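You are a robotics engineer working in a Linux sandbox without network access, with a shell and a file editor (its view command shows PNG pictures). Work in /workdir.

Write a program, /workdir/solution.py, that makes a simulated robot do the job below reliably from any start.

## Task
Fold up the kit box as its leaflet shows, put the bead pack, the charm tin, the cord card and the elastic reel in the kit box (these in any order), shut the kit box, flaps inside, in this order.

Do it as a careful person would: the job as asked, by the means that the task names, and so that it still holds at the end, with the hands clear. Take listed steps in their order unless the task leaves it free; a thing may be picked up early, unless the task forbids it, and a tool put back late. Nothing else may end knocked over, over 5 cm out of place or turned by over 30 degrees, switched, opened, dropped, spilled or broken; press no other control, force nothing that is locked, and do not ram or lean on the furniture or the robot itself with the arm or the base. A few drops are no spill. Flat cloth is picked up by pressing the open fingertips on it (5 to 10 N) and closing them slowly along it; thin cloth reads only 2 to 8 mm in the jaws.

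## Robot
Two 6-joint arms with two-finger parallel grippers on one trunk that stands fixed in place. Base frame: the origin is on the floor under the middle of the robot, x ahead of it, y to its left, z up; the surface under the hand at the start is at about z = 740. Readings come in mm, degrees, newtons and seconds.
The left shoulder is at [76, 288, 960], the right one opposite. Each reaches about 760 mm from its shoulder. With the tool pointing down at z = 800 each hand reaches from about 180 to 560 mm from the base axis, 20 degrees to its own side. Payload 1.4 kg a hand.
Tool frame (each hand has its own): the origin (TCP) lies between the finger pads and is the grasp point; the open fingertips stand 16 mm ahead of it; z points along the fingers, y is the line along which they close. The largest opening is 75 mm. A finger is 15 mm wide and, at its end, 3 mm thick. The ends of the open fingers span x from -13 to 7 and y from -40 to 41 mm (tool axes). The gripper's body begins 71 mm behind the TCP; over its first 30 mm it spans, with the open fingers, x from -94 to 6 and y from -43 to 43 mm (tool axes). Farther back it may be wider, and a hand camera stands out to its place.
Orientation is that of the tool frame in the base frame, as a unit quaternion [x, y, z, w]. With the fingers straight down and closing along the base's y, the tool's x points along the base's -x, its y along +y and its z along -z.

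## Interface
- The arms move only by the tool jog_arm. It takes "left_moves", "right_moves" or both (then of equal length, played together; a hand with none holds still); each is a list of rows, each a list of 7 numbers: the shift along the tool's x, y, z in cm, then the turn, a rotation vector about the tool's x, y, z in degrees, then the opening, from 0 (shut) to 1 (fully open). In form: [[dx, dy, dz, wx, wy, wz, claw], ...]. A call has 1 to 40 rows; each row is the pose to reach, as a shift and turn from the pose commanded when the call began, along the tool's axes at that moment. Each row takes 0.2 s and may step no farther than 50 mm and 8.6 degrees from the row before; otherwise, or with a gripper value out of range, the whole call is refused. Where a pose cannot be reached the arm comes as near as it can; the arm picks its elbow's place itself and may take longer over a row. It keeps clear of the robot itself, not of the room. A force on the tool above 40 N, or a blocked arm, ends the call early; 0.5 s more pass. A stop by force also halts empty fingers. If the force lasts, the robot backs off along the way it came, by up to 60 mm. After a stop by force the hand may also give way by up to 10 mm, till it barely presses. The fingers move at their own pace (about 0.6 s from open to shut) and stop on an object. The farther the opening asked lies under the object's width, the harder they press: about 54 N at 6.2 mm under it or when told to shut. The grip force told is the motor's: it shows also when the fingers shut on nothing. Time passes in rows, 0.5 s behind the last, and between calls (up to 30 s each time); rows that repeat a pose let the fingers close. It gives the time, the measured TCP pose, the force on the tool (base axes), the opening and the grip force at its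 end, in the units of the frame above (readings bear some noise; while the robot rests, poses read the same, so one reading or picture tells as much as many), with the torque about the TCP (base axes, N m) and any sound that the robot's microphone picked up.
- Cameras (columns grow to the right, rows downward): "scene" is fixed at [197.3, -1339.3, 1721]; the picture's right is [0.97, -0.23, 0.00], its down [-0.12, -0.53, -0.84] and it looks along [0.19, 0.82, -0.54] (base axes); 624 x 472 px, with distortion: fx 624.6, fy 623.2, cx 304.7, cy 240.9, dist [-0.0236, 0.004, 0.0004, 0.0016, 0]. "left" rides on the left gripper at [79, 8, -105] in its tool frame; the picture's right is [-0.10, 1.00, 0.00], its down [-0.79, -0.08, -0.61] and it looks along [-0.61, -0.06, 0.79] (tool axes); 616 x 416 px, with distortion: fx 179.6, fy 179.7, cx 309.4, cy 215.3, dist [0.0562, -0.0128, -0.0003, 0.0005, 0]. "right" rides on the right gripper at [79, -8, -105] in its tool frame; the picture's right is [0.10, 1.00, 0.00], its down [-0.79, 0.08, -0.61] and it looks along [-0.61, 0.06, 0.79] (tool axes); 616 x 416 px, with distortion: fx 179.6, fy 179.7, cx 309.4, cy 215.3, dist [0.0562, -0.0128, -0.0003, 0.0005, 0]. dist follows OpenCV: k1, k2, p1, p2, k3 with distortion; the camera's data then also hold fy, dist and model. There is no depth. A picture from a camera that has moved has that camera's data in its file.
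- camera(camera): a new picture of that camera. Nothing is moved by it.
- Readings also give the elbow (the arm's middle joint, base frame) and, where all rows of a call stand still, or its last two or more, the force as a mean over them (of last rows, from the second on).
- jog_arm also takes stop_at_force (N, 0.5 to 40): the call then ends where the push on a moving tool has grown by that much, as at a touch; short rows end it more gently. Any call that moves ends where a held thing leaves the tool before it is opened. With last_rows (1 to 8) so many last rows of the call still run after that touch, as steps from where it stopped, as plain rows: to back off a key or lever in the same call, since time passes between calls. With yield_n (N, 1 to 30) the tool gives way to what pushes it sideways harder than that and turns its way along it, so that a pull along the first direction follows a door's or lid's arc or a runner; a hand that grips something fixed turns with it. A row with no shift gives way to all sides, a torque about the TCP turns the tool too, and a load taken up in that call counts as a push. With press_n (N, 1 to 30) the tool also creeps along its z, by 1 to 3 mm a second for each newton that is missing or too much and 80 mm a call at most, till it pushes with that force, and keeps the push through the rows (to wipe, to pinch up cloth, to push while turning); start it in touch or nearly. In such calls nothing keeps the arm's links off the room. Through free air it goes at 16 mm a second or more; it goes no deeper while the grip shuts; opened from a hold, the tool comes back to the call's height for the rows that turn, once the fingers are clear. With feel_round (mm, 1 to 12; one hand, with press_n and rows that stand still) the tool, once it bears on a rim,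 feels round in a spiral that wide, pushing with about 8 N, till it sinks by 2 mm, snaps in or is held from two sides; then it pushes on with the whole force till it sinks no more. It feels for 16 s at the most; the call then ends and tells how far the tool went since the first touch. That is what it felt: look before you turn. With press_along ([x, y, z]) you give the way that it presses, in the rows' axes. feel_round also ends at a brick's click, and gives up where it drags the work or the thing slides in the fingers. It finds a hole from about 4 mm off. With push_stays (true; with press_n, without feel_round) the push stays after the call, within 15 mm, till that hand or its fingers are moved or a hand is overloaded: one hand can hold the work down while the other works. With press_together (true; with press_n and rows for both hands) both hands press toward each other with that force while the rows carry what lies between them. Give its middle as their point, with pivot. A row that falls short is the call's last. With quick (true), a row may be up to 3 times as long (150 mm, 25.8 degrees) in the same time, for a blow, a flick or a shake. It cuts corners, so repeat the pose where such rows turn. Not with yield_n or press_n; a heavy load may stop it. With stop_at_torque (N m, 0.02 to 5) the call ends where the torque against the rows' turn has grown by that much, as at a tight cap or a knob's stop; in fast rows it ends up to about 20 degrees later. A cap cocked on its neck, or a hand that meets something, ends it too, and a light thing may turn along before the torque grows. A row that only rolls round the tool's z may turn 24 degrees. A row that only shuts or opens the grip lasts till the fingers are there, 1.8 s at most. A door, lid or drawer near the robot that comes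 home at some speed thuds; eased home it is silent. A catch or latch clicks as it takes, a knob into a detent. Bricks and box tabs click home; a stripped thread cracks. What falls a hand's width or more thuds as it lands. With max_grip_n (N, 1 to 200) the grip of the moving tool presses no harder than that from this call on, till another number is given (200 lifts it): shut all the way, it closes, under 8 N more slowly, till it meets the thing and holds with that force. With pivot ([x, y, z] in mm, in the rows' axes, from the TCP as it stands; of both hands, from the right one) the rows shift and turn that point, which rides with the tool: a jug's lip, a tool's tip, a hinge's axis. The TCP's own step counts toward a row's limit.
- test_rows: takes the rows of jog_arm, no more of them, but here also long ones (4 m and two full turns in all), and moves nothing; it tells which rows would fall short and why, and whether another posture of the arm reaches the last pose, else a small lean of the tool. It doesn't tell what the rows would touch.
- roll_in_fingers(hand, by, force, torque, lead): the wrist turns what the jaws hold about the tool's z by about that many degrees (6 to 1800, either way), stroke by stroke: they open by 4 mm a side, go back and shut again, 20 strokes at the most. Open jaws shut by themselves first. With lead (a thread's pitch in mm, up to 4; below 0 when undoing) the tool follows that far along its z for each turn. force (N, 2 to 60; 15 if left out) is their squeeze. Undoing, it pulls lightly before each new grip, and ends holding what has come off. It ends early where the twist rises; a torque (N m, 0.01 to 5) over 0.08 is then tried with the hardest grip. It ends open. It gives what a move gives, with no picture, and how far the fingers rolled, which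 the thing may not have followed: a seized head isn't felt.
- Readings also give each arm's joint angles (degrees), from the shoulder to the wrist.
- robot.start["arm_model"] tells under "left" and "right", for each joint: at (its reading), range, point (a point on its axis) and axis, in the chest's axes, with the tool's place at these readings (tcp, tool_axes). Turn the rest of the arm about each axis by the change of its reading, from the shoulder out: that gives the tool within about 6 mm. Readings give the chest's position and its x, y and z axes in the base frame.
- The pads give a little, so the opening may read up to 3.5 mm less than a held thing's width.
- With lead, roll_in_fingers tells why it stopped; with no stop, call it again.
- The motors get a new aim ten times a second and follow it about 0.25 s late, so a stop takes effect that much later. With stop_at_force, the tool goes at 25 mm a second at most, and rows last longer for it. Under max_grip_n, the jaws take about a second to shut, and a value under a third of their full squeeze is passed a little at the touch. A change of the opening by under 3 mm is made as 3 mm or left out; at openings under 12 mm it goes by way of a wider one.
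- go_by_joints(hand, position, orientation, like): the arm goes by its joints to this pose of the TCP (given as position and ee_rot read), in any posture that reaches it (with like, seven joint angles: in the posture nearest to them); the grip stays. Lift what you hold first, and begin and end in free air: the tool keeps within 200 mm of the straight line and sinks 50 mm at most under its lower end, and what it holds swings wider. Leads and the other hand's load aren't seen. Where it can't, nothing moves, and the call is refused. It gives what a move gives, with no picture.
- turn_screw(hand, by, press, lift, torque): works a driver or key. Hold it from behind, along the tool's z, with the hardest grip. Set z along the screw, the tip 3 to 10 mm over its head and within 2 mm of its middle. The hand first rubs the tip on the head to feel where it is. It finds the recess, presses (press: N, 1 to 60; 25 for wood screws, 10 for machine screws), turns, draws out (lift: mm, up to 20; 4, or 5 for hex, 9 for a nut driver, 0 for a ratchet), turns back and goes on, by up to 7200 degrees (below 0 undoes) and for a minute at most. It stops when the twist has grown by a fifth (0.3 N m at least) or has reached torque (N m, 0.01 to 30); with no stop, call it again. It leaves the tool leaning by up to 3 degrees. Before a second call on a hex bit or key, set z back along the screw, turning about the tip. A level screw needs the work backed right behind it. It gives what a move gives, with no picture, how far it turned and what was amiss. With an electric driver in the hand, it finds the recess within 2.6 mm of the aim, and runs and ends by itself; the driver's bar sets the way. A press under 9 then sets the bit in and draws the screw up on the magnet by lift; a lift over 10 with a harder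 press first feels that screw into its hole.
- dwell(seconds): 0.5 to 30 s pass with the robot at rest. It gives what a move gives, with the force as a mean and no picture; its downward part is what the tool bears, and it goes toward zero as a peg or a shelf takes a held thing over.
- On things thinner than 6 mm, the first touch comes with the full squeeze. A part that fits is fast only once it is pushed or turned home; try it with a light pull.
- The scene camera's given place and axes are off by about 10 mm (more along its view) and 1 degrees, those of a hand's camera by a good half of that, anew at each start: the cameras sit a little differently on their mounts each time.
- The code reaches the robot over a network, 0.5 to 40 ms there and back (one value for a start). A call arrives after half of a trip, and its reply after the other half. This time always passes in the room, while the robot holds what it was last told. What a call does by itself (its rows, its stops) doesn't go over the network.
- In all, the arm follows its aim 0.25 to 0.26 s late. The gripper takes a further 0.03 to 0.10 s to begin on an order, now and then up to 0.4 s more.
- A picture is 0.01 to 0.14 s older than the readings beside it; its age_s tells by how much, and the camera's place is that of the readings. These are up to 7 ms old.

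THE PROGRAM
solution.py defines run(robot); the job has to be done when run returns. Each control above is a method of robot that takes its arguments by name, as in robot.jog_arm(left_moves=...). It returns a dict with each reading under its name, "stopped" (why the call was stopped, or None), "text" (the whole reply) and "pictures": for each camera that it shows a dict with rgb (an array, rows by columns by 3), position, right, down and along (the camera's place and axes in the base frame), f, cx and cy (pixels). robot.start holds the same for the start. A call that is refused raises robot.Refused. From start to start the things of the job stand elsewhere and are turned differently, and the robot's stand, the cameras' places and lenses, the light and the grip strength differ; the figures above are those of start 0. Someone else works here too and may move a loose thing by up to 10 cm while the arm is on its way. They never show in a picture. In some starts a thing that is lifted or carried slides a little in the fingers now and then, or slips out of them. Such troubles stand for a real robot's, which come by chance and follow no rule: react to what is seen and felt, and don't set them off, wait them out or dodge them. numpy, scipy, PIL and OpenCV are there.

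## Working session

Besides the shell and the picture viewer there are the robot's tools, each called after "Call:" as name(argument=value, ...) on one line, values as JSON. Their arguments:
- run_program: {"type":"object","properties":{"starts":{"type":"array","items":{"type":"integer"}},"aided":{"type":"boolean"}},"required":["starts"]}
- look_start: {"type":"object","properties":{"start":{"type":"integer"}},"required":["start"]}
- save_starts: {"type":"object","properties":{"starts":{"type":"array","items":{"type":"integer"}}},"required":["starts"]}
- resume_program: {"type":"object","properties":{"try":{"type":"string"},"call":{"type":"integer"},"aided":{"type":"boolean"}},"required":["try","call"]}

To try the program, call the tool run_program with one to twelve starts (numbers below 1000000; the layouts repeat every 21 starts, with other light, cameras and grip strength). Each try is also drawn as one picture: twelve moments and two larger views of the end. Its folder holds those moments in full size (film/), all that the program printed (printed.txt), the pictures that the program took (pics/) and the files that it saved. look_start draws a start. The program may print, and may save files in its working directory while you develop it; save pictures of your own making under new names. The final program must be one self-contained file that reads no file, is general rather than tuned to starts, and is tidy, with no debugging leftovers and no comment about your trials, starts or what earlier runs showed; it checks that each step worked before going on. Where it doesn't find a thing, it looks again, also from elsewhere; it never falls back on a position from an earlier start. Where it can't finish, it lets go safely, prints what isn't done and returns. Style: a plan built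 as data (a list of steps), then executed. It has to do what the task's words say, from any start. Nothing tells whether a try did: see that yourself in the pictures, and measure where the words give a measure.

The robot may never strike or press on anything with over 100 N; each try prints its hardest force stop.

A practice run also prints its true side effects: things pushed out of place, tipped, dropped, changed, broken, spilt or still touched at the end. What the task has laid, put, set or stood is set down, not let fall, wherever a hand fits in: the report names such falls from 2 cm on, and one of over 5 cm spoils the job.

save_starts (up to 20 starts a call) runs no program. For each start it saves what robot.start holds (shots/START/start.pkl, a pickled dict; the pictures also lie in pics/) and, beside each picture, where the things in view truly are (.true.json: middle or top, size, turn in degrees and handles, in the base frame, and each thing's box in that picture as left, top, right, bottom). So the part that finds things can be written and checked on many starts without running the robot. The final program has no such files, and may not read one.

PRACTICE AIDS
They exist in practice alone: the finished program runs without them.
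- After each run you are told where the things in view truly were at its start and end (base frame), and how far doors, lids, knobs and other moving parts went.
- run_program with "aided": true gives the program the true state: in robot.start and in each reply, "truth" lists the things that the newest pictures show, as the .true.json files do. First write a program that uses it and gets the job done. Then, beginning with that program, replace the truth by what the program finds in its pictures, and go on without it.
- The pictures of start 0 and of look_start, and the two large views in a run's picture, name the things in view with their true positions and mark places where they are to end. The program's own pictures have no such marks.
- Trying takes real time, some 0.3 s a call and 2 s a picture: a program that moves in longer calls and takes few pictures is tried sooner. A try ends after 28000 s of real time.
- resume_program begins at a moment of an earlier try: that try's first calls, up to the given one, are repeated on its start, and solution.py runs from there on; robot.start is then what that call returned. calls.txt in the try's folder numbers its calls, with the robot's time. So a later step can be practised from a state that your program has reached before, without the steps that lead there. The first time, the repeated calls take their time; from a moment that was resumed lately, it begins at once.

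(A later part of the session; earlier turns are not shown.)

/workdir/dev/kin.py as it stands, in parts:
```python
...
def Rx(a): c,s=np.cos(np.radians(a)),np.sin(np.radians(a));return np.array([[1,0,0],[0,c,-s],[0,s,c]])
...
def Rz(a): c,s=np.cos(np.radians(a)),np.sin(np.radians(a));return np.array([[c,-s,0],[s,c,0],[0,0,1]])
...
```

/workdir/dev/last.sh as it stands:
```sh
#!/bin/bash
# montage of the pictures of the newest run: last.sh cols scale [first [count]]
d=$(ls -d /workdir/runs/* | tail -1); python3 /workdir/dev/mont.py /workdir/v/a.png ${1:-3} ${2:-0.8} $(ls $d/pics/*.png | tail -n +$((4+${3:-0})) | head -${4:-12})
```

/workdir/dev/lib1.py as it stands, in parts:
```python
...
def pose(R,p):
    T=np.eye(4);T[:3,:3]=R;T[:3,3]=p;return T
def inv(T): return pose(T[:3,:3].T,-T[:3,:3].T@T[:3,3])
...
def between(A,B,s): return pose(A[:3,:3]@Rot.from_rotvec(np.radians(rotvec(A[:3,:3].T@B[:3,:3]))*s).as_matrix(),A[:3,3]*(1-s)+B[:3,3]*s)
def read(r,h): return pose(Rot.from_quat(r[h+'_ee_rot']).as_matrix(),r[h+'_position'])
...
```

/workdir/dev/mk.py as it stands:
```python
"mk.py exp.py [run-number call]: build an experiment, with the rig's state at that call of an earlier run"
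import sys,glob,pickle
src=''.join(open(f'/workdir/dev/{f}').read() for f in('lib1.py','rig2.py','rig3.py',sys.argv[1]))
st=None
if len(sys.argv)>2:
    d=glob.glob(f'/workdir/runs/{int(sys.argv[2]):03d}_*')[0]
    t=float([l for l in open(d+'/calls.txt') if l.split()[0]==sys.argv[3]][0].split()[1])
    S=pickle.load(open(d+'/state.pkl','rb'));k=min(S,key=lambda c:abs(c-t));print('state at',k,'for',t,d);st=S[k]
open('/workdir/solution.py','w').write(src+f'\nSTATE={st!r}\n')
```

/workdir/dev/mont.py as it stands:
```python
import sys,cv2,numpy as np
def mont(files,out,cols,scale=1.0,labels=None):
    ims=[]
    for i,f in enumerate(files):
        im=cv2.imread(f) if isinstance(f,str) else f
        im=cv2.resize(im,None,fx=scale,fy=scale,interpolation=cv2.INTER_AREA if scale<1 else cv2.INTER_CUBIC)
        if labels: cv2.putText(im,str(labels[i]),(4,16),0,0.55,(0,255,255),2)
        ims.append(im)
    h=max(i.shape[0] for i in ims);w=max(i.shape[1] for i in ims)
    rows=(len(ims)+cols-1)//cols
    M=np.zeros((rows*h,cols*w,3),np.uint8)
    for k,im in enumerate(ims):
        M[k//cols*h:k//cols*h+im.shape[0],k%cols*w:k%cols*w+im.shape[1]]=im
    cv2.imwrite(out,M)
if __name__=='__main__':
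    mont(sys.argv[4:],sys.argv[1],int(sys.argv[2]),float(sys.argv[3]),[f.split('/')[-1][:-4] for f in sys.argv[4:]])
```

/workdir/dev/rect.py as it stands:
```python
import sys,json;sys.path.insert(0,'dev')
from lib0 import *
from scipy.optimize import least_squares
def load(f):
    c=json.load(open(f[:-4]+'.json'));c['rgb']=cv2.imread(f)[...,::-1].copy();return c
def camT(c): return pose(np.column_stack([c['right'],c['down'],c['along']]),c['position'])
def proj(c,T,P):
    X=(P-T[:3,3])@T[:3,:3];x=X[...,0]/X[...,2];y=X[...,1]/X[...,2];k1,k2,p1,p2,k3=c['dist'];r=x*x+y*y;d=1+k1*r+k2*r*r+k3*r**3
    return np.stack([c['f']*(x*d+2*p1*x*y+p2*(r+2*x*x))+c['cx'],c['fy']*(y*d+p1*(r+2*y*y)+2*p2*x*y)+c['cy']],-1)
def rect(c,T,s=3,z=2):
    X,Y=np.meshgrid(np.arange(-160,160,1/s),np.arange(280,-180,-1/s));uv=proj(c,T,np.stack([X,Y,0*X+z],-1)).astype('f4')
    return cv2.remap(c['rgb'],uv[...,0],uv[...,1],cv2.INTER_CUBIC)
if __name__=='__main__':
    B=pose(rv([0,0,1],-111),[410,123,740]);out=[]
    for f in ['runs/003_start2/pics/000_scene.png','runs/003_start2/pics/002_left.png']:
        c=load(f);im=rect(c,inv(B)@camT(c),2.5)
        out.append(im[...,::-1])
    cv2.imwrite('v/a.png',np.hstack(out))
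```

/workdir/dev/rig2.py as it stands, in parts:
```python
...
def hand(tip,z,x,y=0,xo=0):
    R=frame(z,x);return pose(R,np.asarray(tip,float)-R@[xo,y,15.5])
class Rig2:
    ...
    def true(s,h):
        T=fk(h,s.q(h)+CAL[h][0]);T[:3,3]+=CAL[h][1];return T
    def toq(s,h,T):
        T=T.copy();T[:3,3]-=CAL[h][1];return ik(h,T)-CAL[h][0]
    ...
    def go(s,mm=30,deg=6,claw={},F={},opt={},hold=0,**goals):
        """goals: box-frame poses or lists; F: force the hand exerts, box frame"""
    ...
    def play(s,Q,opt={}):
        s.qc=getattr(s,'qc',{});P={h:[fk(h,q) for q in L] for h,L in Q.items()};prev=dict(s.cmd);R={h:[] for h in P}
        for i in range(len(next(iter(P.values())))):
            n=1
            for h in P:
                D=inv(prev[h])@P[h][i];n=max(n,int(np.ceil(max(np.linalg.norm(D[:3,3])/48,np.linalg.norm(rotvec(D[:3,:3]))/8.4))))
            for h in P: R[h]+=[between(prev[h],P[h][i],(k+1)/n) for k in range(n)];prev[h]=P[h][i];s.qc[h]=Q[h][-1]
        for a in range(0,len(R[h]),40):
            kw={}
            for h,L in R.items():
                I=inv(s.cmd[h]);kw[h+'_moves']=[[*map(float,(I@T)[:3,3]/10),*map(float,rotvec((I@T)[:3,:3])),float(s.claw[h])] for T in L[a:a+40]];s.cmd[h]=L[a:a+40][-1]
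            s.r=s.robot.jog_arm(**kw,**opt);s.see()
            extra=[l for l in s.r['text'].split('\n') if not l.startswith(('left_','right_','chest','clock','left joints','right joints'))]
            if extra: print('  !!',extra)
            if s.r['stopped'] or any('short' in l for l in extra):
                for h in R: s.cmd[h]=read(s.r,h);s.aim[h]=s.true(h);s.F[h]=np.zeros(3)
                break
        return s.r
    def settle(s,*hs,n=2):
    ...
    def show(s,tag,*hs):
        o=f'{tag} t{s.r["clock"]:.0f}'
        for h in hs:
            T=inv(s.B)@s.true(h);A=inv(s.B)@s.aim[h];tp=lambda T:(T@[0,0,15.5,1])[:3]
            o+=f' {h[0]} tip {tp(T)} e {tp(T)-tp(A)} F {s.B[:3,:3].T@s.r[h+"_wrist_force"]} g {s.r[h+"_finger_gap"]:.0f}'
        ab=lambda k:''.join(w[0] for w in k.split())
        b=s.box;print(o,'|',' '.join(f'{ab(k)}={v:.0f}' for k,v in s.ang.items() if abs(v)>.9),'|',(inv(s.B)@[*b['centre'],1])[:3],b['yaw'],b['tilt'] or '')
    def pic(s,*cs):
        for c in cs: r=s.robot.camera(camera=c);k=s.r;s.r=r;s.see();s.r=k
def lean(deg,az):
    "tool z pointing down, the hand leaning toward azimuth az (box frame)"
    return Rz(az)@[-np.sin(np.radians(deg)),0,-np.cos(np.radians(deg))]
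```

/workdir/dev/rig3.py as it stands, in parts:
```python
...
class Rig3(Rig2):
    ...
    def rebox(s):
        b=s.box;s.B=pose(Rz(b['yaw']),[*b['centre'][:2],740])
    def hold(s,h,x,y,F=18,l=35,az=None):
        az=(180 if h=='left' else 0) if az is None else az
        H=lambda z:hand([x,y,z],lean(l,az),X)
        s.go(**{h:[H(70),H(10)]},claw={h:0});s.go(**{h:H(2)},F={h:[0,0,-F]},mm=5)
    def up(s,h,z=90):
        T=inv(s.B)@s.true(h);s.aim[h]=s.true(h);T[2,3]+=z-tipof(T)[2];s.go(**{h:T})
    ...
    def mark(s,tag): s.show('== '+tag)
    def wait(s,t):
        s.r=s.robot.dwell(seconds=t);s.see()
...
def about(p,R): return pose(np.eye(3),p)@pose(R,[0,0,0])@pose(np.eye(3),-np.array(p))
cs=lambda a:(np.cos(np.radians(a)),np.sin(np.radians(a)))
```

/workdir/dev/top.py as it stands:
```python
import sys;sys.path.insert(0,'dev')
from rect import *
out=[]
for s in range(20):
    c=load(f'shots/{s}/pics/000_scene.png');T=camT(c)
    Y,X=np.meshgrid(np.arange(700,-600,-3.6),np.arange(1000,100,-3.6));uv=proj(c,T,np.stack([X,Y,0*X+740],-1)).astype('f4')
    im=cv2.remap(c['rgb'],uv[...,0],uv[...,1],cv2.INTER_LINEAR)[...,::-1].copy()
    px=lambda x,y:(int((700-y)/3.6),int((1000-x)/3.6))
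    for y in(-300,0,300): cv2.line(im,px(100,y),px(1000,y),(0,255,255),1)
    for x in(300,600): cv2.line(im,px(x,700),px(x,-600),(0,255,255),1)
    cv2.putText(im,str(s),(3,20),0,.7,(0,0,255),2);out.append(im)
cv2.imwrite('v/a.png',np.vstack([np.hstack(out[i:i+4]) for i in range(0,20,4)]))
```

View /workdir/v/a.png

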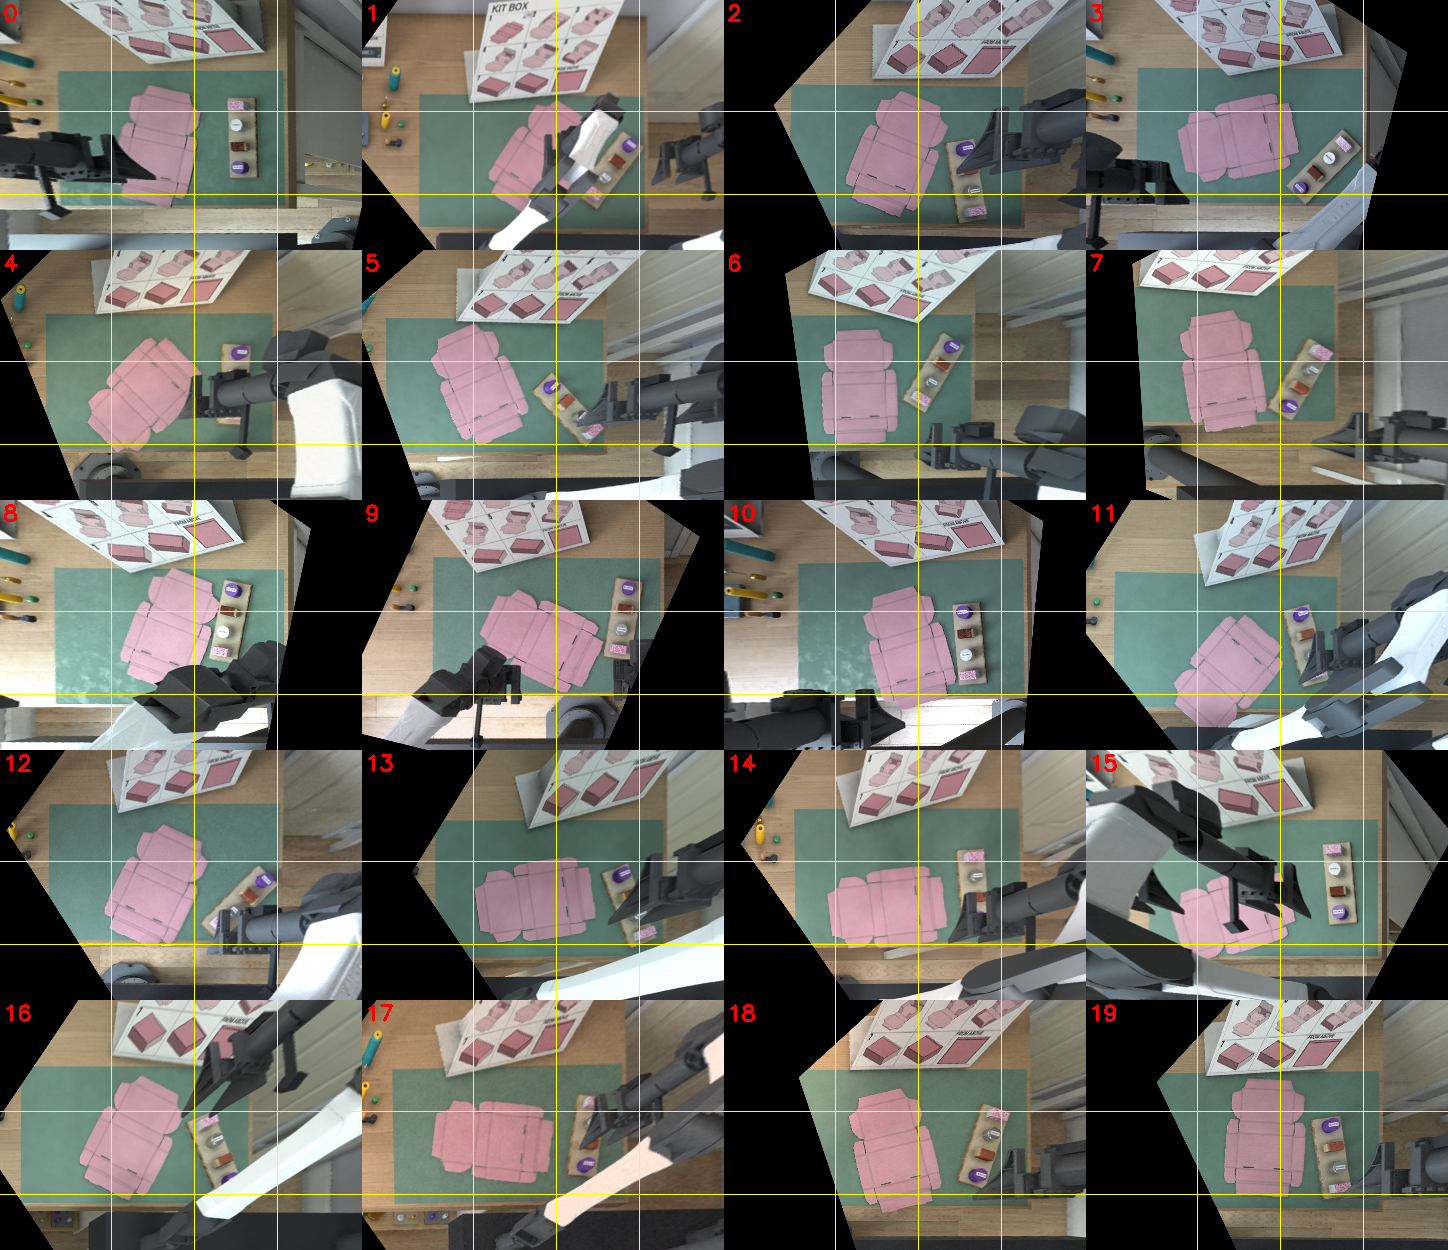

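```bash
cd /workdir
python3 - <<'E'
import re
s=open('/workdir/dev/rig2.py').read()
s=s.replace("""        for a in range(0,len(R[h]),40):
            kw={}""","""        a=0
        while a<len(R[h]):
            kw={}""")
s=s.replace("""            if s.r['stopped'] or any('short' in l for l in extra):
                for h in R: s.cmd[h]=read(s.r,h);s.aim[h]=s.true(h);s.F[h]=np.zeros(3)
                break
""","""            m=[l for l in extra if 'left the tool' in l]
            if m:
                for h in R: s.cmd[h]=read(s.r,h)
                k=int(m[0].split('row ')[1].split()[0]);a0=a;a=min(a+max(k-2,0),len(R[h])-1)
                for h in R:
                    D=inv(s.cmd[h])@R[h][a];R[h][a:a]=[between(s.cmd[h],R[h][a],f) for f in(.25,.5,.75)]
                continue
            if s.r['stopped'] or any('short' in l for l in extra):
                for h in R: s.cmd[h]=read(s.r,h);s.aim[h]=s.true(h);s.F[h]=np.zeros(3)
                break
            a+=40
""")
open('/workdir/dev/rig2.py','w').write(s)
E
cat > dev/ops.py <<'E'
def drag(g,h,goal,at=(0,0),N=6,b=90,l=0,az=0):
    "slide the box to goal (x,y,yaw) under the open fingertips; b: blade direction in box frame"
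    g.pic(h);g.rebox();B0=g.B;B1=pose(Rz(goal[2]),[*goal[:2],740]);x=-Rz(b)[:,0]
    H=lambda z:hand([*at,z],lean(l,az),x)
    g.go(**{h:[H(80),H(10)]},claw={h:1});g.go(**{h:H(2)},F={h:[0,0,-N]},mm=5)
    D=inv(B0)@B1;v=(D@H(2)-H(2))[:3,3];v=v/max(np.linalg.norm(v),10)*.55*N
    g.go(**{h:[inv(B0)@between(B0,B1,f)@H(2) for f in np.linspace(0,1,6)[1:]]},F={h:v+[0,0,-N]},mm=8,deg=3,hold=2)
    g.show('dragged',h);g.go(**{h:inv(g.B)@g.true(h)},F={h:[0,0,-2]});g.up(h,70);g.pic(h);g.rebox();print('goal',goal,'got',g.box['centre'],g.box['yaw'])
def front_ear(g,h,s):
    def P(a,dz=0,r=42,z=27,side=84,e=-1,l=10):
        c,n=cs(side);d=np.array([-s*cs(a)[1],e*cs(a)[0],0]);O=np.array([s*(96.5+35*c),e*61,z+dz])
        for b in range(int(a),200,2):
            x=-np.array([-s*cs(b)[1],e*cs(b)[0],0]);T=hand(O+r*d,-x*cs(l)[1]+[0,0,-cs(l)[0]],x)
            if abs(g.toq(h,g.B@T)[5])<115: return T
    g.go(**{h:P(-5,60)},claw={h:.55});g.go(**{h:P(-5)});g.show('over',h)
    g.go(**{h:P(10)},claw={h:.3});g.go(**{h:P(30)},claw={h:.08},hold=3);g.show('fork',h)
    g.go(**{h:[P(b) for b in np.arange(40,171,10)]},mm=10,deg=8,hold=2);g.show('ear',h)
    g.go(**{h:[P(b) for b in(160,140,120,100,90)]},deg=8);g.show('back',h);g.go(**{h:P(90,50)});g.mark('front ear')
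def back_ear(g,h,s):
    c,n=cs(g.ang[h+' side']);u=np.array([0,1,0]);w=np.array([-s,0,0])
    def P(a,r=40,dz=0):
        z=np.interp(a,[25,90],[13,30]);O=np.array([s*(96.5+z*c),61,z+dz]);b=np.interp(a,[0,150],[40,90])
        return hand(O+r*(u*cs(a)[0]+w*cs(a)[1]),lean(22,90-s*90),[-s*cs(b)[0],-cs(b)[1],0])
    g.go(**{h:[P(-45,45,60),P(-45,45)]},claw={h:0})
    for a0,a in((-20,25),(25,80),(80,140),(140,165)):
        g.go(**{h:[P(b) for b in np.linspace(a0,a,6)[1:]]},mm=10,F={h:1.2*(w*cs(a)[0]-u*cs(a)[1])});g.show(f'ear{a}',h)
    g.go(**{h:[P(140),P(115),P(90),P(70),P(70,40,50)]},mm=15);g.mark('back ear')
E
sed -i "s/'rig3.py',sys/'rig3.py','ops.py',sys/" dev/mk.py
cat > dev/e20.py <<'E'
def run(robot):
    g=Rig3(robot)
    g.up('left',70);g.go(right=hand([160,-30,120],lean(30,0),X))
    drag(g,'left',(415,60,-70),at=(-10,0))
    drag(g,'left',(410,60,-90),at=(-10,0))
    g.hold('left',-50,-10,14,l=25)
    for h,o,s in[('right','left',1),('left','right',-1)]:
        if s<0: g.hold(o,50,-10,14,l=25)
        g.pic(o);g.rebox()
        front_ear(g,h,s);back_ear(g,h,s)
        g.up(o,80)
    g.wait(10);g.pic('left','right');g.mark('end')
E
python3 dev/mk.py e20.py 21 66
```

```text
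state at 84.8 for 84.8 /workdir/runs/021_start19
```

Call:
resume_program(try="021_start19", call=66, aided=true)

```text
start 19: the program ran to its end; ended at 192 s after 53 calls; force stops 0; side effects: none; picture: runs/024_start19/film.png
truly, at the start (base frame, mm): kit box middle [462.0, 67.0, 741.0], turned -93.0 degrees; bead pack middle [333.0, -183.0, 754.0], turned -81.0 degrees; kit box inside top [464.0, 67.0, 743.0], turned -93.0 degrees; charm tin middle [402.0, -173.0, 754.0], turned -81.0 degrees; cord card middle [476.0, -162.0, 754.0], turned -81.0 degrees; elastic reel middle [550.0, -151.0, 754.0], turned -81.0 degrees; beige goods board middle [442.0, -167.0, 743.0], turned -81.0 degrees; kit box inner wall middle [327.0, 74.0, 741.0], turned to 0.0 degrees (shut 90.0, open 0.0); kit box wall top middle [351.0, 73.0, 741.0], turned to -0.0 degrees (shut 90.0, open 0.0); kit box front wall middle [376.0, 72.0, 741.0], turned to -0.0 degrees (shut 90.0, open 0.0); kit box right front ear middle [367.0, -46.0, 741.0], turned to -0.0 degrees (shut 90.0, open 0.0); kit box left front ear middle [381.0, 190.0, 741.0], turned to -0.0 degrees (shut 90.0, open 0.0); kit box right side middle [455.0, -51.0, 741.0], turned to 0.0 degrees (shut 90.0, open 0.0); kit box left side middle [469.0, 185.0, 741.0], turned to 0.0 degrees (shut 90.0, open 0.0); kit box right back ear middle [540.0, -56.0, 741.0], turned to 0.0 degrees (shut 90.0, open 0.0); kit box back wall middle [548.0, 62.0, 741.0], turned to -0.0 degrees (shut 90.0, open 0.0)
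truly, at the end (base frame, mm): kit box middle [416.0, 62.0, 742.0], turned -88.0 degrees; kit box inside top [417.0, 62.0, 743.0], turned -88.0 degrees; charm tin middle [402.0, -173.0, 754.0], turned -81.0 degrees; cord card middle [476.0, -162.0, 754.0], turned -81.0 degrees; elastic reel middle [550.0, -151.0, 754.0], turned -81.0 degrees; kit box left back ear middle [474.0, 144.0, 769.0], turned to 88.0 degrees (shut 90.0, open 0.0); kit box right front ear middle [356.0, -22.0, 773.0], turned to 84.0 degrees (shut 90.0, open 0.0); kit box right side middle [420.0, -44.0, 761.0], turned to 64.4 degrees (shut 90.0, open 0.0); kit box right back ear middle [480.0, -19.0, 771.0], turned to 90.2 degrees (shut 90.0, open 0.0); kit box left side middle [411.0, 165.0, 762.0], turned to 72.8 degrees (shut 90.0, open 0.0); kit box back wall middle [501.0, 66.0, 742.0], turned to -0.0 degrees (shut 90.0, open 0.0); kit box front wall middle [330.0, 58.0, 742.0], turned to 0.6 degrees (shut 90.0, open 0.0); kit box left lid wing middle [580.0, 177.0, 742.0], turned to 0.0 degrees (shut 90.0, open 0.0); kit box lid middle [582.0, 69.0, 742.0], turned to -0.0 degrees (shut 90.0, open 0.0); kit box wall top middle [305.0, 57.0, 742.0], turned to -0.0 degrees (shut 90.0, open 0.0); kit box left front ear middle [348.0, 136.0, 770.0], turned to 83.5 degrees (shut 90.0, open 0.0)
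truly, parts that move: kit box inner wall turns from 90 (shut) to 0 (open) degrees: 0 at the start, 0 to 0 on the way, -0 at the end; kit box wall top turns from 90 (shut) to 0 (open) degrees: -0 at the start, -0 to -0 on the way, -0 at the end; kit box front wall turns from 90 (shut) to 0 (open) degrees: -0 at the start, -0 to 0.6 on the way, 0.6 at the end; kit box right front ear turns from 90 (shut) to 0 (open) degrees: -0 at the start, -9.4 to 165.2 on the way, 84 at the end; kit box left front ear turns from 90 (shut) to 0 (open) degrees: -0 at the start, -8.7 to 164.6 on the way, 83.5 at the end; kit box right side turns from 90 (shut) to 0 (open) degrees: 0 at the start, 0 to 85.6 on the way, 64.4 at the end; kit box left side turns from 90 (shut) to 0 (open) degrees: 0 at the start, 0 to 88.7 on the way, 72.8 at the end; kit box right back ear turns from 90 (shut) to 0 (open) degrees: 0 at the start, -9.3 to 172 on the way, 90.2 at the end
4.3  3.8 -3.6] g 6 | rfe=165 lfe=-9 rs=83 ls=78 rbe=-9 lbe=-9 | [0. 0. 1.] -87.0 
back t124 r tip [ 59.6 -62.   26.2] e [ 1.5 -1.  -0.8] F [-0.8  1.6 -1. ] g 5 | rfe=86 lfe=-9 rs=80 ls=78 rbe=-9 lbe=-9 | [0. 0. 1.] -87.0 
== front ear t125 | rfe=84 lfe=-9 rs=71 ls=78 rbe=-9 lbe=-9 | [-0.1 -1.   1. ] -87.0 
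ear25 t133 r tip [85.3 95.2 11.7] e [ 1.5 -2.1 -1.3] F [  5.4 -13.5   1.3] g 0 | rfe=84 lfe=-9 rs=79 ls=78 rbe=32 lbe=-9 rlw=1 | [-0.1 -1.   1. ] -87.0 
ear80 t134 r tip [66.9 69.3 23. ] e [ 0.9  1.4 -4.4] F [-0.2  4.4 -1.4] g 0 | rfe=84 lfe=-9 rs=79 ls=78 rbe=99 lbe=-9 rlw=1 | [-0.1 -1.   1. ] -87.0 
ear140 t136 r tip [84.3 34.2 26.5] e [ 3.7  3.9 -3.5] F [-3.1  8.6 -0.8] g 0 | rfe=84 lfe=-9 rs=71 ls=78 rbe=162 lbe=-9 rlw=1 | [-0.1 -1.   1. ] -87.0 
ear165 t138 r tip [99.8 25.5 26.8] e [ 3.8  3.2 -3.2] F [-3.6  5.  -1.6] g 0 | rfe=84 lfe=-9 rs=62 ls=78 rbe=172 lbe=-9 rlw=1 | [-0.1 -1.   1. ] -87.0 
== back ear t140 | rfe=84 lfe=-9 rs=64 ls=78 rbe=90 lbe=-9 rlw=1 | [-0.1 -1.   1. ] -87.0 
over t151 l tip [-104.  -103.7   27. ] e [-0.1 -0.8  0. ] F [-1.   0.2  3.3] g 41 | rfe=84 lfe=-9 rs=64 ls=78 rbe=90 lbe=-9 rlw=1 | [-0.  0.  1.] -87.0 
fork t153 l tip [ -79.1 -100.7   25.7] e [ 0.1 -3.3 -1.3] F [-2.8 -3.3  0.5] g 6 | rfe=84 lfe=26 rs=64 ls=89 rbe=90 lbe=-9 rlw=1 | [-0.9  1.1  1. ] -87.0 
ear t160 l tip [-92.  -17.9  25.3] e [ 0.8  1.8 -1.7] F [ 1.4  0.1 -1.2] g 6 | rfe=84 lfe=165 rs=64 ls=84 rbe=90 lbe=-9 rlw=1 | [-0.9  1.1  1. ] -87.0 
back t163 l tip [-58.2 -62.2  27.3] e [-0.1 -1.2  0.3] F [ 1.3  3.6 -2. ] g 6 | rfe=84 lfe=87 rs=64 ls=83 rbe=90 lbe=-9 rlw=1 | [-0.9  1.1  1. ] -87.0 
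== front ear t164 | rfe=84 lfe=84 rs=64 ls=83 rbe=90 lbe=-9 rlw=1 | [-0.9  1.1  1. ] -87.0 
ear25 t172 l tip [-78.1  99.   14.3] e [3.1 1.7 1.3] F [-0.4  1.2 -1. ] g 0 | rfe=84 lfe=84 rs=64 ls=84 rbe=90 lbe=39 rlw=1 | [-0.9  1.1  1. ] -87.0 
ear80 t173 l tip [-62.4  67.7  23.3] e [-1.8 -0.3 -4.1] F [ 1.1  8.4 -3.2] g 0 | rfe=84 lfe=84 rs=64 ls=82 rbe=90 lbe=98 rlw=1 | [-0.9  1.1  1. ] -87.0 
ear140 t175 l tip [-78.3  32.5  28. ] e [-3.7  2.1 -2. ] F [ 0.5  4.7 -1.1] g 0 | rfe=84 lfe=84 rs=64 ls=79 rbe=90 lbe=155 rlw=1 | [-0.9  1.1  1. ] -87.0 
ear165 t176 l tip [-93.7  24.3  27.9] e [-3.8  2.  -2.1] F [ 2.9  7.5 -0.9] g 0 | rfe=84 lfe=84 rs=64 ls=73 rbe=90 lbe=170 rlw=1 | [-0.9  1.1  1. ] -87.0 
== back ear t179 | rfe=84 lfe=84 rs=64 ls=73 rbe=90 lbe=88 rlw=1 | [-0.9  1.1  1. ] -87.0 
== end t192 | rfe=84 lfe=84 rs=64 ls=73 rbe=90 lbe=88 rlw=1 | [ 0.9 -1.1  2. ] -88.0
```

```bash
cd /workdir; head -8 runs/024_start19/printed.txt; tail -4 runs/024_start19/calls.txt
bash dev/last.sh 2 1.3 6 2
```

```text
dragged t94 l tip [ 14.  -28.9   2.2] e [-0.1 -0.2  0.2] F [0.9 7.  5.1] g 75 | rfe=-9 lfe=-9 rs=80 ls=78 rbe=-9 lbe=-9 | [ 16.8 -13.3   1. ] -86.0 
goal (415, 60, -70) got [427.0, 67.0, 742.0] -86.0
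dragged t100 l tip [ -4.  -16.    2.2] e [0.2 0.7 0.2] F [1.1 6.5 5.5] g 75 | rfe=-9 lfe=-9 rs=80 ls=78 rbe=-9 lbe=-9 | [ 4.4 -8.3  1. ] -87.0 
goal (410, 60, -90) got [419.0, 62.0, 742.0] -87.0
over t112 r tip [ 105.2 -103.9   25.9] e [ 1.4 -1.1 -1.1] F [0.5 0.1 1.7] g 42 | rfe=-9 lfe=-9 rs=80 ls=78 rbe=-9 lbe=-9 | [0. 0. 1.] -87.0 
fork t114 r tip [  80.6 -102.4   26.4] e [ 1.4 -5.1 -0.6] F [ 4.2 -3.3  1.8] g 5 | rfe=22 lfe=-9 rs=86 ls=78 rbe=-9 lbe=-9 | [0. 0. 1.] -87.0 
ear t121 r tip [ 90.7 -14.   24.6] e [-2.2  5.7 -2.4] F [-4.3  3.8 -3.6] g 6 | rfe=165 lfe=-9 rs=83 ls=78 rbe=-9 lbe=-9 | [0. 0. 1.] -87.0 
back t124 r tip [ 59.6 -62.   26.2] e [ 1.5 -1.  -0.8] F [-0.8  1.6 -1. ] g 5 | rfe=86 lfe=-9 rs=80 ls=78 rbe=-9 lbe=-9 | [0. 0. 1.] -87.0 
116 181.0 s jog_arm
117 191.5 s dwell
118 191.5 s camera
119 191.5 s cameraTraceback (most recent call last):
  File "/workdir/dev/mont.py", line 16, in <module>
    mont(sys.argv[4:],sys.argv[1],int(sys.argv[2]),float(sys.argv[3]),[f.split('/')[-1][:-4] for f in sys.argv[4:]])
    ~~~~^^^^^^^^^^^^^^^^^^^^^^^^^^^^^^^^^^^^^^^^^^^^^^^^^^^^^^^^^^^^^^^^^^^^^^^^^^^^^^^^^^^^^^^^^^^^^^^^^^^^^^^^^^^^
  File "/workdir/dev/mont.py", line 9, in mont
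    h=max(i.shape[0] for i in ims);w=max(i.shape[1] for i in ims)
ValueError: max() iterable argument is empty
```

View /workdir/runs/024_start19/film.png

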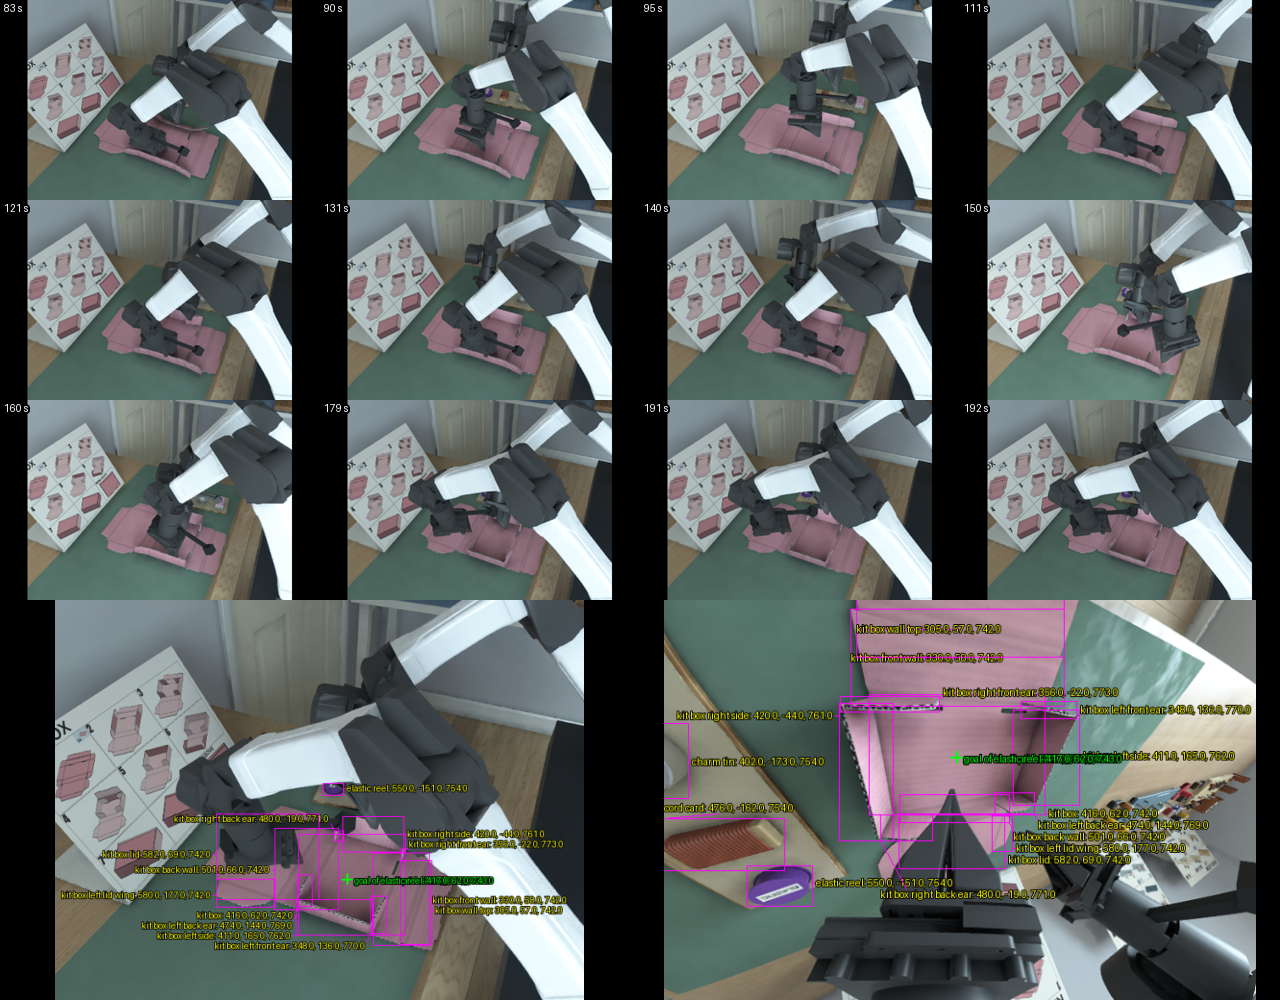

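```bash
cd /workdir
sed -i 's/tail -n +$((4+${3:-0}))/tail -n +$((1+${3:-0}))/' dev/last.sh
cat >> dev/ops.py <<'E'
XF=[-1,0,0]
def side_grip(s,y=15,x=96.5,z=20,b=X): return hand([s*x,y,z],[0,0,-1],b)
def carry(g,h,T,goal,n=8):
    B0=g.B;B1=pose(Rz(goal[2]),[*goal[:2],740]);up=pose(np.eye(3),[0,0,2])
    g.go(**{h:[inv(B0)@between(B0,B1,f)@up@T for f in np.linspace(0,1,n+1)[1:]]},mm=15,deg=5);g.B=B1;g.go(**{h:T})
def front_path(a,phi,r=24):
    "contact point and its push direction for wall angle a, inner wall turned phi"
    d=lambda t:np.array([0,-cs(t)[0],cs(t)[1]]);n=d(a+phi+90)
    return np.array([35,-64,1.5])+43*d(a)+7*d(a+phi/2)+r*d(a+phi)-3*n,n
E
cat > dev/e21.py <<'E'
def run(robot):
    g=Rig3(robot);g.pic('left');g.rebox()
    g.go(right=side_grip(1,0,108,75),left=side_grip(-1,15,103,75),claw=dict(left=.6,right=.6))
    g.go(right=side_grip(1,0,108,22),left=side_grip(-1,15,103,20))
    g.go(right=side_grip(1,0,95,22),left=side_grip(-1,15,96,20),claw=dict(left=.1,right=.1),hold=3);g.show('straight','left','right')
    g.go(left=side_grip(-1),claw=dict(left=0),hold=3)
    g.go(right=side_grip(1,0,95,22),claw=dict(right=.25),hold=2);g.go(right=[side_grip(1,0,95,90),hand([230,-60,140],lean(20,0),X)]);g.show('released','left')
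    T=side_grip(-1);carry(g,'left',T,(420,105,-10));g.pic('left');g.show('carried','left')
    K=inv(pose(Rz(g.box['yaw']),[*g.box['centre'][:2],740]))@g.B;g.rebox();T=K@T
    H=lambda p,l,gap=0:hand(p,lean(l,270),XF,y=gap/2+1.5)
    g.go(left=about([0,260,0],Rx(-4.5))@T,right=H([35,-185,60],55),claw=dict(right=0));g.go(right=H([35,-170,7],55));g.pic('right');g.show('lifted','left','right')
    g.go(right=H([35,-145,6],55),mm=8);g.go(left=T,F=dict(left=[0,0,-10]),mm=5,hold=2);g.show('lowered','left','right');g.mark('under')
    for a in(25,38,50,65,80,92):
        p,n=front_path(a,0)
        if a<50: p=np.array([35,-64-91*cs(a)[0],1.5+91*cs(a)[1]])+[0,13,-18]
        g.go(right=H(p,np.interp(a,[50,90],[55,35])),F=dict(right=2.5*n),mm=7);g.show(f'wall{a}','right')
    g.pic('left','right');g.mark('wall up')
    for phi in(20,40,60,80,100,120,140,160,175):
        p,n=front_path(90,phi);l=np.interp(phi,[0,45,90,135],[35,30,15,0]);gap=min(phi*1.2,(p[1]-1.5+67.5)/cs(l)[0]+max(0,90-phi)*.5)
        g.go(right=H(p,l,gap),F=dict(right=5*n*(1 if phi<110 else np.array([1,.3,1]))),claw=dict(right=gap/75),mm=4,hold=1);g.show(f'roll{phi}','right')
        if phi in(80,140): g.pic('left')
    g.go(right=hand([35,-59.5,20],[0,0,-1],XF),claw=dict(right=0),hold=5);g.show('squeezed','right');g.pic('left','right');g.mark('squeezed')
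    g.go(right=hand([35,-59.5,20],[0,0,-1],XF),claw=dict(right=.5),hold=5);g.show('opened','right');g.pic('left','right')
E
python3 dev/mk.py e21.py 24 116
```

```text
state at 181.0 for 181.0 /workdir/runs/024_start19
```

Call:
resume_program(try="024_start19", call=116, aided=true)

```text
start 19: the program crashed; ended at 215 s after 30 calls; force stops 0; side effects: kit box left side is still touched; kit box inner is still touched; picture: runs/025_start19/film.png
truly, at the start (base frame, mm): kit box middle [462.0, 67.0, 741.0], turned -93.0 degrees; bead pack middle [333.0, -183.0, 754.0], turned -81.0 degrees; kit box inside top [464.0, 67.0, 743.0], turned -93.0 degrees; charm tin middle [402.0, -173.0, 754.0], turned -81.0 degrees; cord card middle [476.0, -162.0, 754.0], turned -81.0 degrees; elastic reel middle [550.0, -151.0, 754.0], turned -81.0 degrees; beige goods board middle [442.0, -167.0, 743.0], turned -81.0 degrees; kit box inner wall middle [327.0, 74.0, 741.0], turned to 0.0 degrees (shut 90.0, open 0.0); kit box wall top middle [351.0, 73.0, 741.0], turned to -0.0 degrees (shut 90.0, open 0.0); kit box front wall middle [376.0, 72.0, 741.0], turned to -0.0 degrees (shut 90.0, open 0.0); kit box right front ear middle [367.0, -46.0, 741.0], turned to -0.0 degrees (shut 90.0, open 0.0); kit box left front ear middle [381.0, 190.0, 741.0], turned to -0.0 degrees (shut 90.0, open 0.0); kit box right side middle [455.0, -51.0, 741.0], turned to 0.0 degrees (shut 90.0, open 0.0); kit box left side middle [469.0, 185.0, 741.0], turned to 0.0 degrees (shut 90.0, open 0.0); kit box right back ear middle [540.0, -56.0, 741.0], turned to 0.0 degrees (shut 90.0, open 0.0); kit box back wall middle [548.0, 62.0, 741.0], turned to -0.0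 degrees (shut 90.0, open 0.0)
truly, at the end (base frame, mm): kit box middle [415.0, 122.0, 741.0], turned -8.0 degrees; bead pack middle [333.0, -183.0, 754.0], turned -81.0 degrees; kit box inside top [415.0, 124.0, 743.0], turned -8.0 degrees; charm tin middle [407.0, -150.0, 754.0], turned -82.0 degrees; cord card middle [476.0, -162.0, 754.0], turned -81.0 degrees; elastic reel middle [550.0, -151.0, 754.0], turned -81.0 degrees; kit box left side middle [320.0, 136.0, 763.0], turned to 91.7 degrees (shut 90.0, open 0.0); kit box wall top middle [406.0, 60.0, 788.0], turned to 9.2 degrees (shut 90.0, open 0.0); kit box right front ear middle [479.0, 52.0, 768.0], turned to 91.2 degrees (shut 90.0, open 0.0); kit box front wall middle [406.0, 59.0, 763.0], turned to 90.6 degrees (shut 90.0, open 0.0); kit box left back ear middle [353.0, 194.0, 762.0], turned to 88.0 degrees (shut 90.0, open 0.0); kit box inner wall middle [407.0, 67.0, 811.0], turned to 7.8 degrees (shut 90.0, open 0.0); kit box left front ear middle [338.0, 72.0, 762.0], turned to 90.1 degrees (shut 90.0, open 0.0); kit box right side middle [514.0, 108.0, 763.0], turned to 79.7 degrees (shut 90.0, open 0.0); kit box back wall middle [428.0, 207.0, 741.0], turned to 0.0 degrees (shut 90.0, open 0.0); kit box right back ear middle [499.0, 171.0, 767.0], turned to 90.1 degrees (shut 90.0, open 0.0)
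truly, parts that move: kit box inner wall turns from 90 (shut) to 0 (open) degrees: 0 at the start, 0 to 10.8 on the way, 7.8 at the end; kit box wall top turns from 90 (shut) to 0 (open) degrees: -0 at the start, -0 to 12.2 on the way, 9.2 at the end; kit box front wall turns from 90 (shut) to 0 (open) degrees: -0 at the start, -0 to 90.6 on the way, 90.6 at the end; kit box right front ear turns from 90 (shut) to 0 (open) degrees: -0 at the start, -9.4 to 165.2 on the way, 91.2 at the end; kit box left front ear turns from 90 (shut) to 0 (open) degrees: -0 at the start, -8.7 to 164.6 on the way, 90.1 at the end; kit box right side turns from 90 (shut) to 0 (open) degrees: 0 at the start, 0 to 85.6 on the way, 79.7 at the end; kit box left side turns from 90 (shut) to 0 (open) degrees: 0 at the start, 0 to 92.1 on the way, 91.7 at the end; kit box right back ear turns from 90 (shut) to 0 (open) degrees: 0 at the start, -9.3 to 172 on the way, 90.1 at the end
e=85 rs=80 ls=91 rbe=90 lbe=88 rlw=1 l=1 | [-9.3 12.6  1. ] -8.0 
wall65 t205 r tip [  33.9 -100.5   66.3] e [-1.1 -1.5  0.1] F [-0.6 -2.5 -3.9] g 0 | iw=8 wt=9 fw=45 rfe=84 lfe=88 rs=80 ls=92 rbe=90 lbe=88 rlw=1 l=1 | [-9.3 12.6  2. ] -8.0 1
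wall80 t206 r tip [ 33.2 -81.2  74.3] e [-1.8 -0.3  1.4] F [-5.  -6.2 -0.1] g 0 | iw=7 wt=9 fw=61 rfe=84 lfe=89 rs=80 ls=92 rbe=90 lbe=88 rlw=1 | [-9.3 12.6  1. ] -8.0 
wall92 t208 r tip [ 32.3 -68.2  74.2] e [-2.7 -2.6 -0.5] F [-4.5 -6.6  0.4] g 0 | iw=6 wt=8 fw=71 rfe=85 lfe=89 rs=80 ls=92 rbe=90 lbe=88 rlw=1 | [-9.3 12.6  1. ] -8.0 
== wall up t208 | iw=6 wt=8 fw=71 rfe=85 lfe=89 rs=80 ls=92 rbe=90 lbe=88 rlw=1 | [-9.3 12.6  1. ] -8.0 
roll20 t209 r tip [ 31.  -64.3  69.5] e [-4.   4.5  1.8] F [-6.  -7.9  1.2] g 24 | iw=6 wt=7 fw=83 rfe=88 lfe=89 rs=80 ls=92 rbe=90 lbe=88 rlw=1 | [-9.3 12.6  1. ] -8.0 
roll40 t210 r tip [ 29.  -70.4  52.6] e [-6.  -1.1 -6.5] F [-3.3 -5.   1.9] g 45 | iw=4 wt=5 fw=88 rfe=89 lfe=90 rs=80 ls=92 rbe=90 lbe=88 rlw=1 | [-9.3 12.6  1. ] -8.0 
roll60 t211 r tip [ 28.3 -73.7  41.2] e [ -6.7 -11.9 -14.4] F [-4.7 -7.4  1.4] g 42 | iw=2 wt=3 fw=87 rfe=89 lfe=90 rs=80 ls=92 rbe=90 lbe=88 rlw=1 | [-9.3 12.6  1. ] -8.0 
roll80 t213 r tip [ 30.2 -72.   31.8] e [ -4.8 -17.  -19.1] F [-5.8 -7.4  0.2] g 37 | iw=2 wt=3 fw=87 rfe=89 lfe=90 rs=80 ls=92 rbe=90 lbe=88 rlw=1 | [-9.3 12.6  1. ] -8.0 
roll100 t214 r tip [ 32.2 -71.7  24.7] e [ -2.8 -20.  -19.5] F [-6.  -8.4  0.9] g 32 | iw=4 wt=5 fw=90 rfe=90 lfe=90 rs=80 ls=92 rbe=90 lbe=88 rlw=1 | [-9.3 12.6  1. ] -8.0 
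roll120 t215 r tip [ 33.2 -71.7  22.8] e [ -1.8 -19.3 -14.3] F [ -8.2 -11.6   2.8] g 29 | iw=8 wt=9 fw=91 rfe=91 lfe=90 rs=80 ls=92 rbe=90 lbe=88 rlw=1 | [-9.3 12.6  1. ] -8.0 
Traceback (most recent call last):
  File "solution.py", line 255, in run
    g.go(right=H(p,l,gap),F=dict(right=5*n*(1 if phi<110 else np.array([1,.3,1]))),claw=dict(right=gap/75),mm=4,hold=1);g.show(f'roll{phi}','right')
    ~~~~^^^^^^^^^^^^^^^^^^^^^^^^^^^^^^^^^^^^^^^^^^^^^^^^^^^^^^^^^^^^^^^^^^^^^^^^^^^^^^^^^^^^^^^^^^^^^^^^^^^^^^^^^^^^^^^
  File "solution.py", line 107, in go
    if sl.min()<0: raise Exception(f'unreachable {h} {q}')
                   ^^^^^^^^^^^^^^^^^^^^^^^^^^^^^^^^^^^^^^^
Exception: unreachable right [39.4 81.8 12.2 80.7 88.6 48.1]
```

```bash
cd /workdir; head -11 runs/025_start19/printed.txt; cat runs/025_start19/calls.txt | tail -32 | tr '\n' ';'; bash dev/last.sh 2 1.2 1 4
```

```text
straight t185 l tip [-98.5  13.6  19.4] e [-2.5 -1.4 -0.6] F [-2.9 -5.6  1.5] g 7 r tip [98.  -1.4 21.4] e [ 3.  -1.4 -0.6] F [ 3.7 -3.9  0.3] g 8 | rfe=84 lfe=84 rs=83 ls=84 rbe=90 lbe=88 rlw=1 | [0.1 2.  2. ] -88.0 
released t190 l tip [-98.4  13.9  19.5] e [-1.9 -1.1 -0.5] F [-1.5 -2.4  0.4] g 2 | rfe=84 lfe=84 rs=80 ls=90 rbe=90 lbe=88 rlw=1 | [-0.9  2.   2. ] -88.0 
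carried t194 l tip [-97.4  15.6  20.8] e [-0.9  0.6  0.8] F [0.2 0.2 2.4] g 2 | rfe=84 lfe=84 rs=80 ls=89 rbe=90 lbe=88 rlw=1 | [1.4 3.3 2. ] -10.0 
lifted t197 l tip [-100.3   15.2   38.5] e [-2.4  1.2 -0.9] F [ 1.5 -1.7 -1.2] g 2 r tip [  36.2 -171.5    6.2] e [ 1.2 -0.6  0.5] F [-2.8 -2.7  3.6] g 0 | rfe=84 lfe=84 rs=80 ls=87 rbe=90 bw=2 lbe=88 rlw=1 l=1 | [-3.  -0.5 16. ] -10.0 5
lowered t200 l tip [-108.4   22.7   17.9] e [-10.4  11.   -2.1] F [-4.1  8.1 14.3] g 2 r tip [  37.  -145.7    5.9] e [2.  0.1 1.1] F [-2.9 -3.5  3. ] g 0 | iw=2 wt=2 fw=4 rfe=84 lfe=84 rs=80 ls=92 rbe=90 lbe=88 rlw=1 l=1 | [-9.2 11.6  2. ] -10.0 
== under t200 | iw=2 wt=2 fw=4 rfe=84 lfe=84 rs=80 ls=92 rbe=90 lbe=88 rlw=1 l=1 | [-9.2 11.6  2. ] -10.0 
wall25 t202 r tip [  38.7 -140.3   21.3] e [ 3.7 -6.   0.5] F [ 1.1 -4.  -2.8] g 0 | iw=6 wt=6 fw=9 rfe=84 lfe=84 rs=80 ls=92 rbe=90 lbe=88 rlw=1 l=1 | [-9.2 11.6  1. ] -9.0 
wall38 t203 r tip [  39.6 -131.    37.5] e [ 4.6 -7.4 -0.8] F [ 2.8 -4.2 -6.3] g 0 | iw=11 wt=12 fw=14 rfe=84 lfe=84 rs=80 ls=91 rbe=90 lbe=88 rlw=1 l=1 | [-9.3 12.6  1. ] -8.0 
wall50 t204 r tip [  34.7 -117.8   50.2] e [-0.3 -3.  -4.8] F [ 2.1 -2.8 -6.6] g 0 | iw=10 wt=12 fw=27 rfe=84 lfe=85 rs=80 ls=91 rbe=90 lbe=88 rlw=1 l=1 | [-9.3 12.6  1. ] -8.0 
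wall65 t205 r tip [  33.9 -100.5   66.3] e [-1.1 -1.5  0.1] F [-0.6 -2.5 -3.9] g 0 | iw=8 wt=9 fw=45 rfe=84 lfe=88 rs=80 ls=92 rbe=90 lbe=88 rlw=1 l=1 | [-9.3 12.6  2. ] -8.0 1
wall80 t206 r tip [ 33.2 -81.2  74.3] e [-1.8 -0.3  1.4] F [-5.  -6.2 -0.1] g 0 | iw=7 wt=9 fw=61 rfe=84 lfe=89 rs=80 ls=92 rbe=90 lbe=88 rlw=1 | [-9.3 12.6  1. ] -8.0 
115 179.3 s jog_arm;116 181.0 s jog_arm;117 181.0 s camera;118 182.7 s jog_arm;119 183.7 s jog_arm;120 185.0 s jog_arm;121 186.3 s jog_arm;122 187.6 s jog_arm;123 190.0 s jog_arm;124 193.7 s jog_arm;125 194.4 s jog_arm;126 194.4 s camera;127 196.4 s jog_arm;128 197.3 s jog_arm;129 197.3 s camera;130 198.7 s jog_arm;131 200.4 s jog_arm;132 201.5 s jog_arm;133 202.6 s jog_arm;134 203.8 s jog_arm;135 205.1 s jog_arm;136 206.4 s jog_arm;137 207.5 s jog_arm;138 207.5 s camera;139 207.6 s camera;140 208.7 s jog_arm;141 210.0 s jog_arm;142 211.3 s jog_arm;143 212.7 s jog_arm;144 212.7 s camera;145 213.8 s jog_arm;146 215.0 s jog_arm;
```

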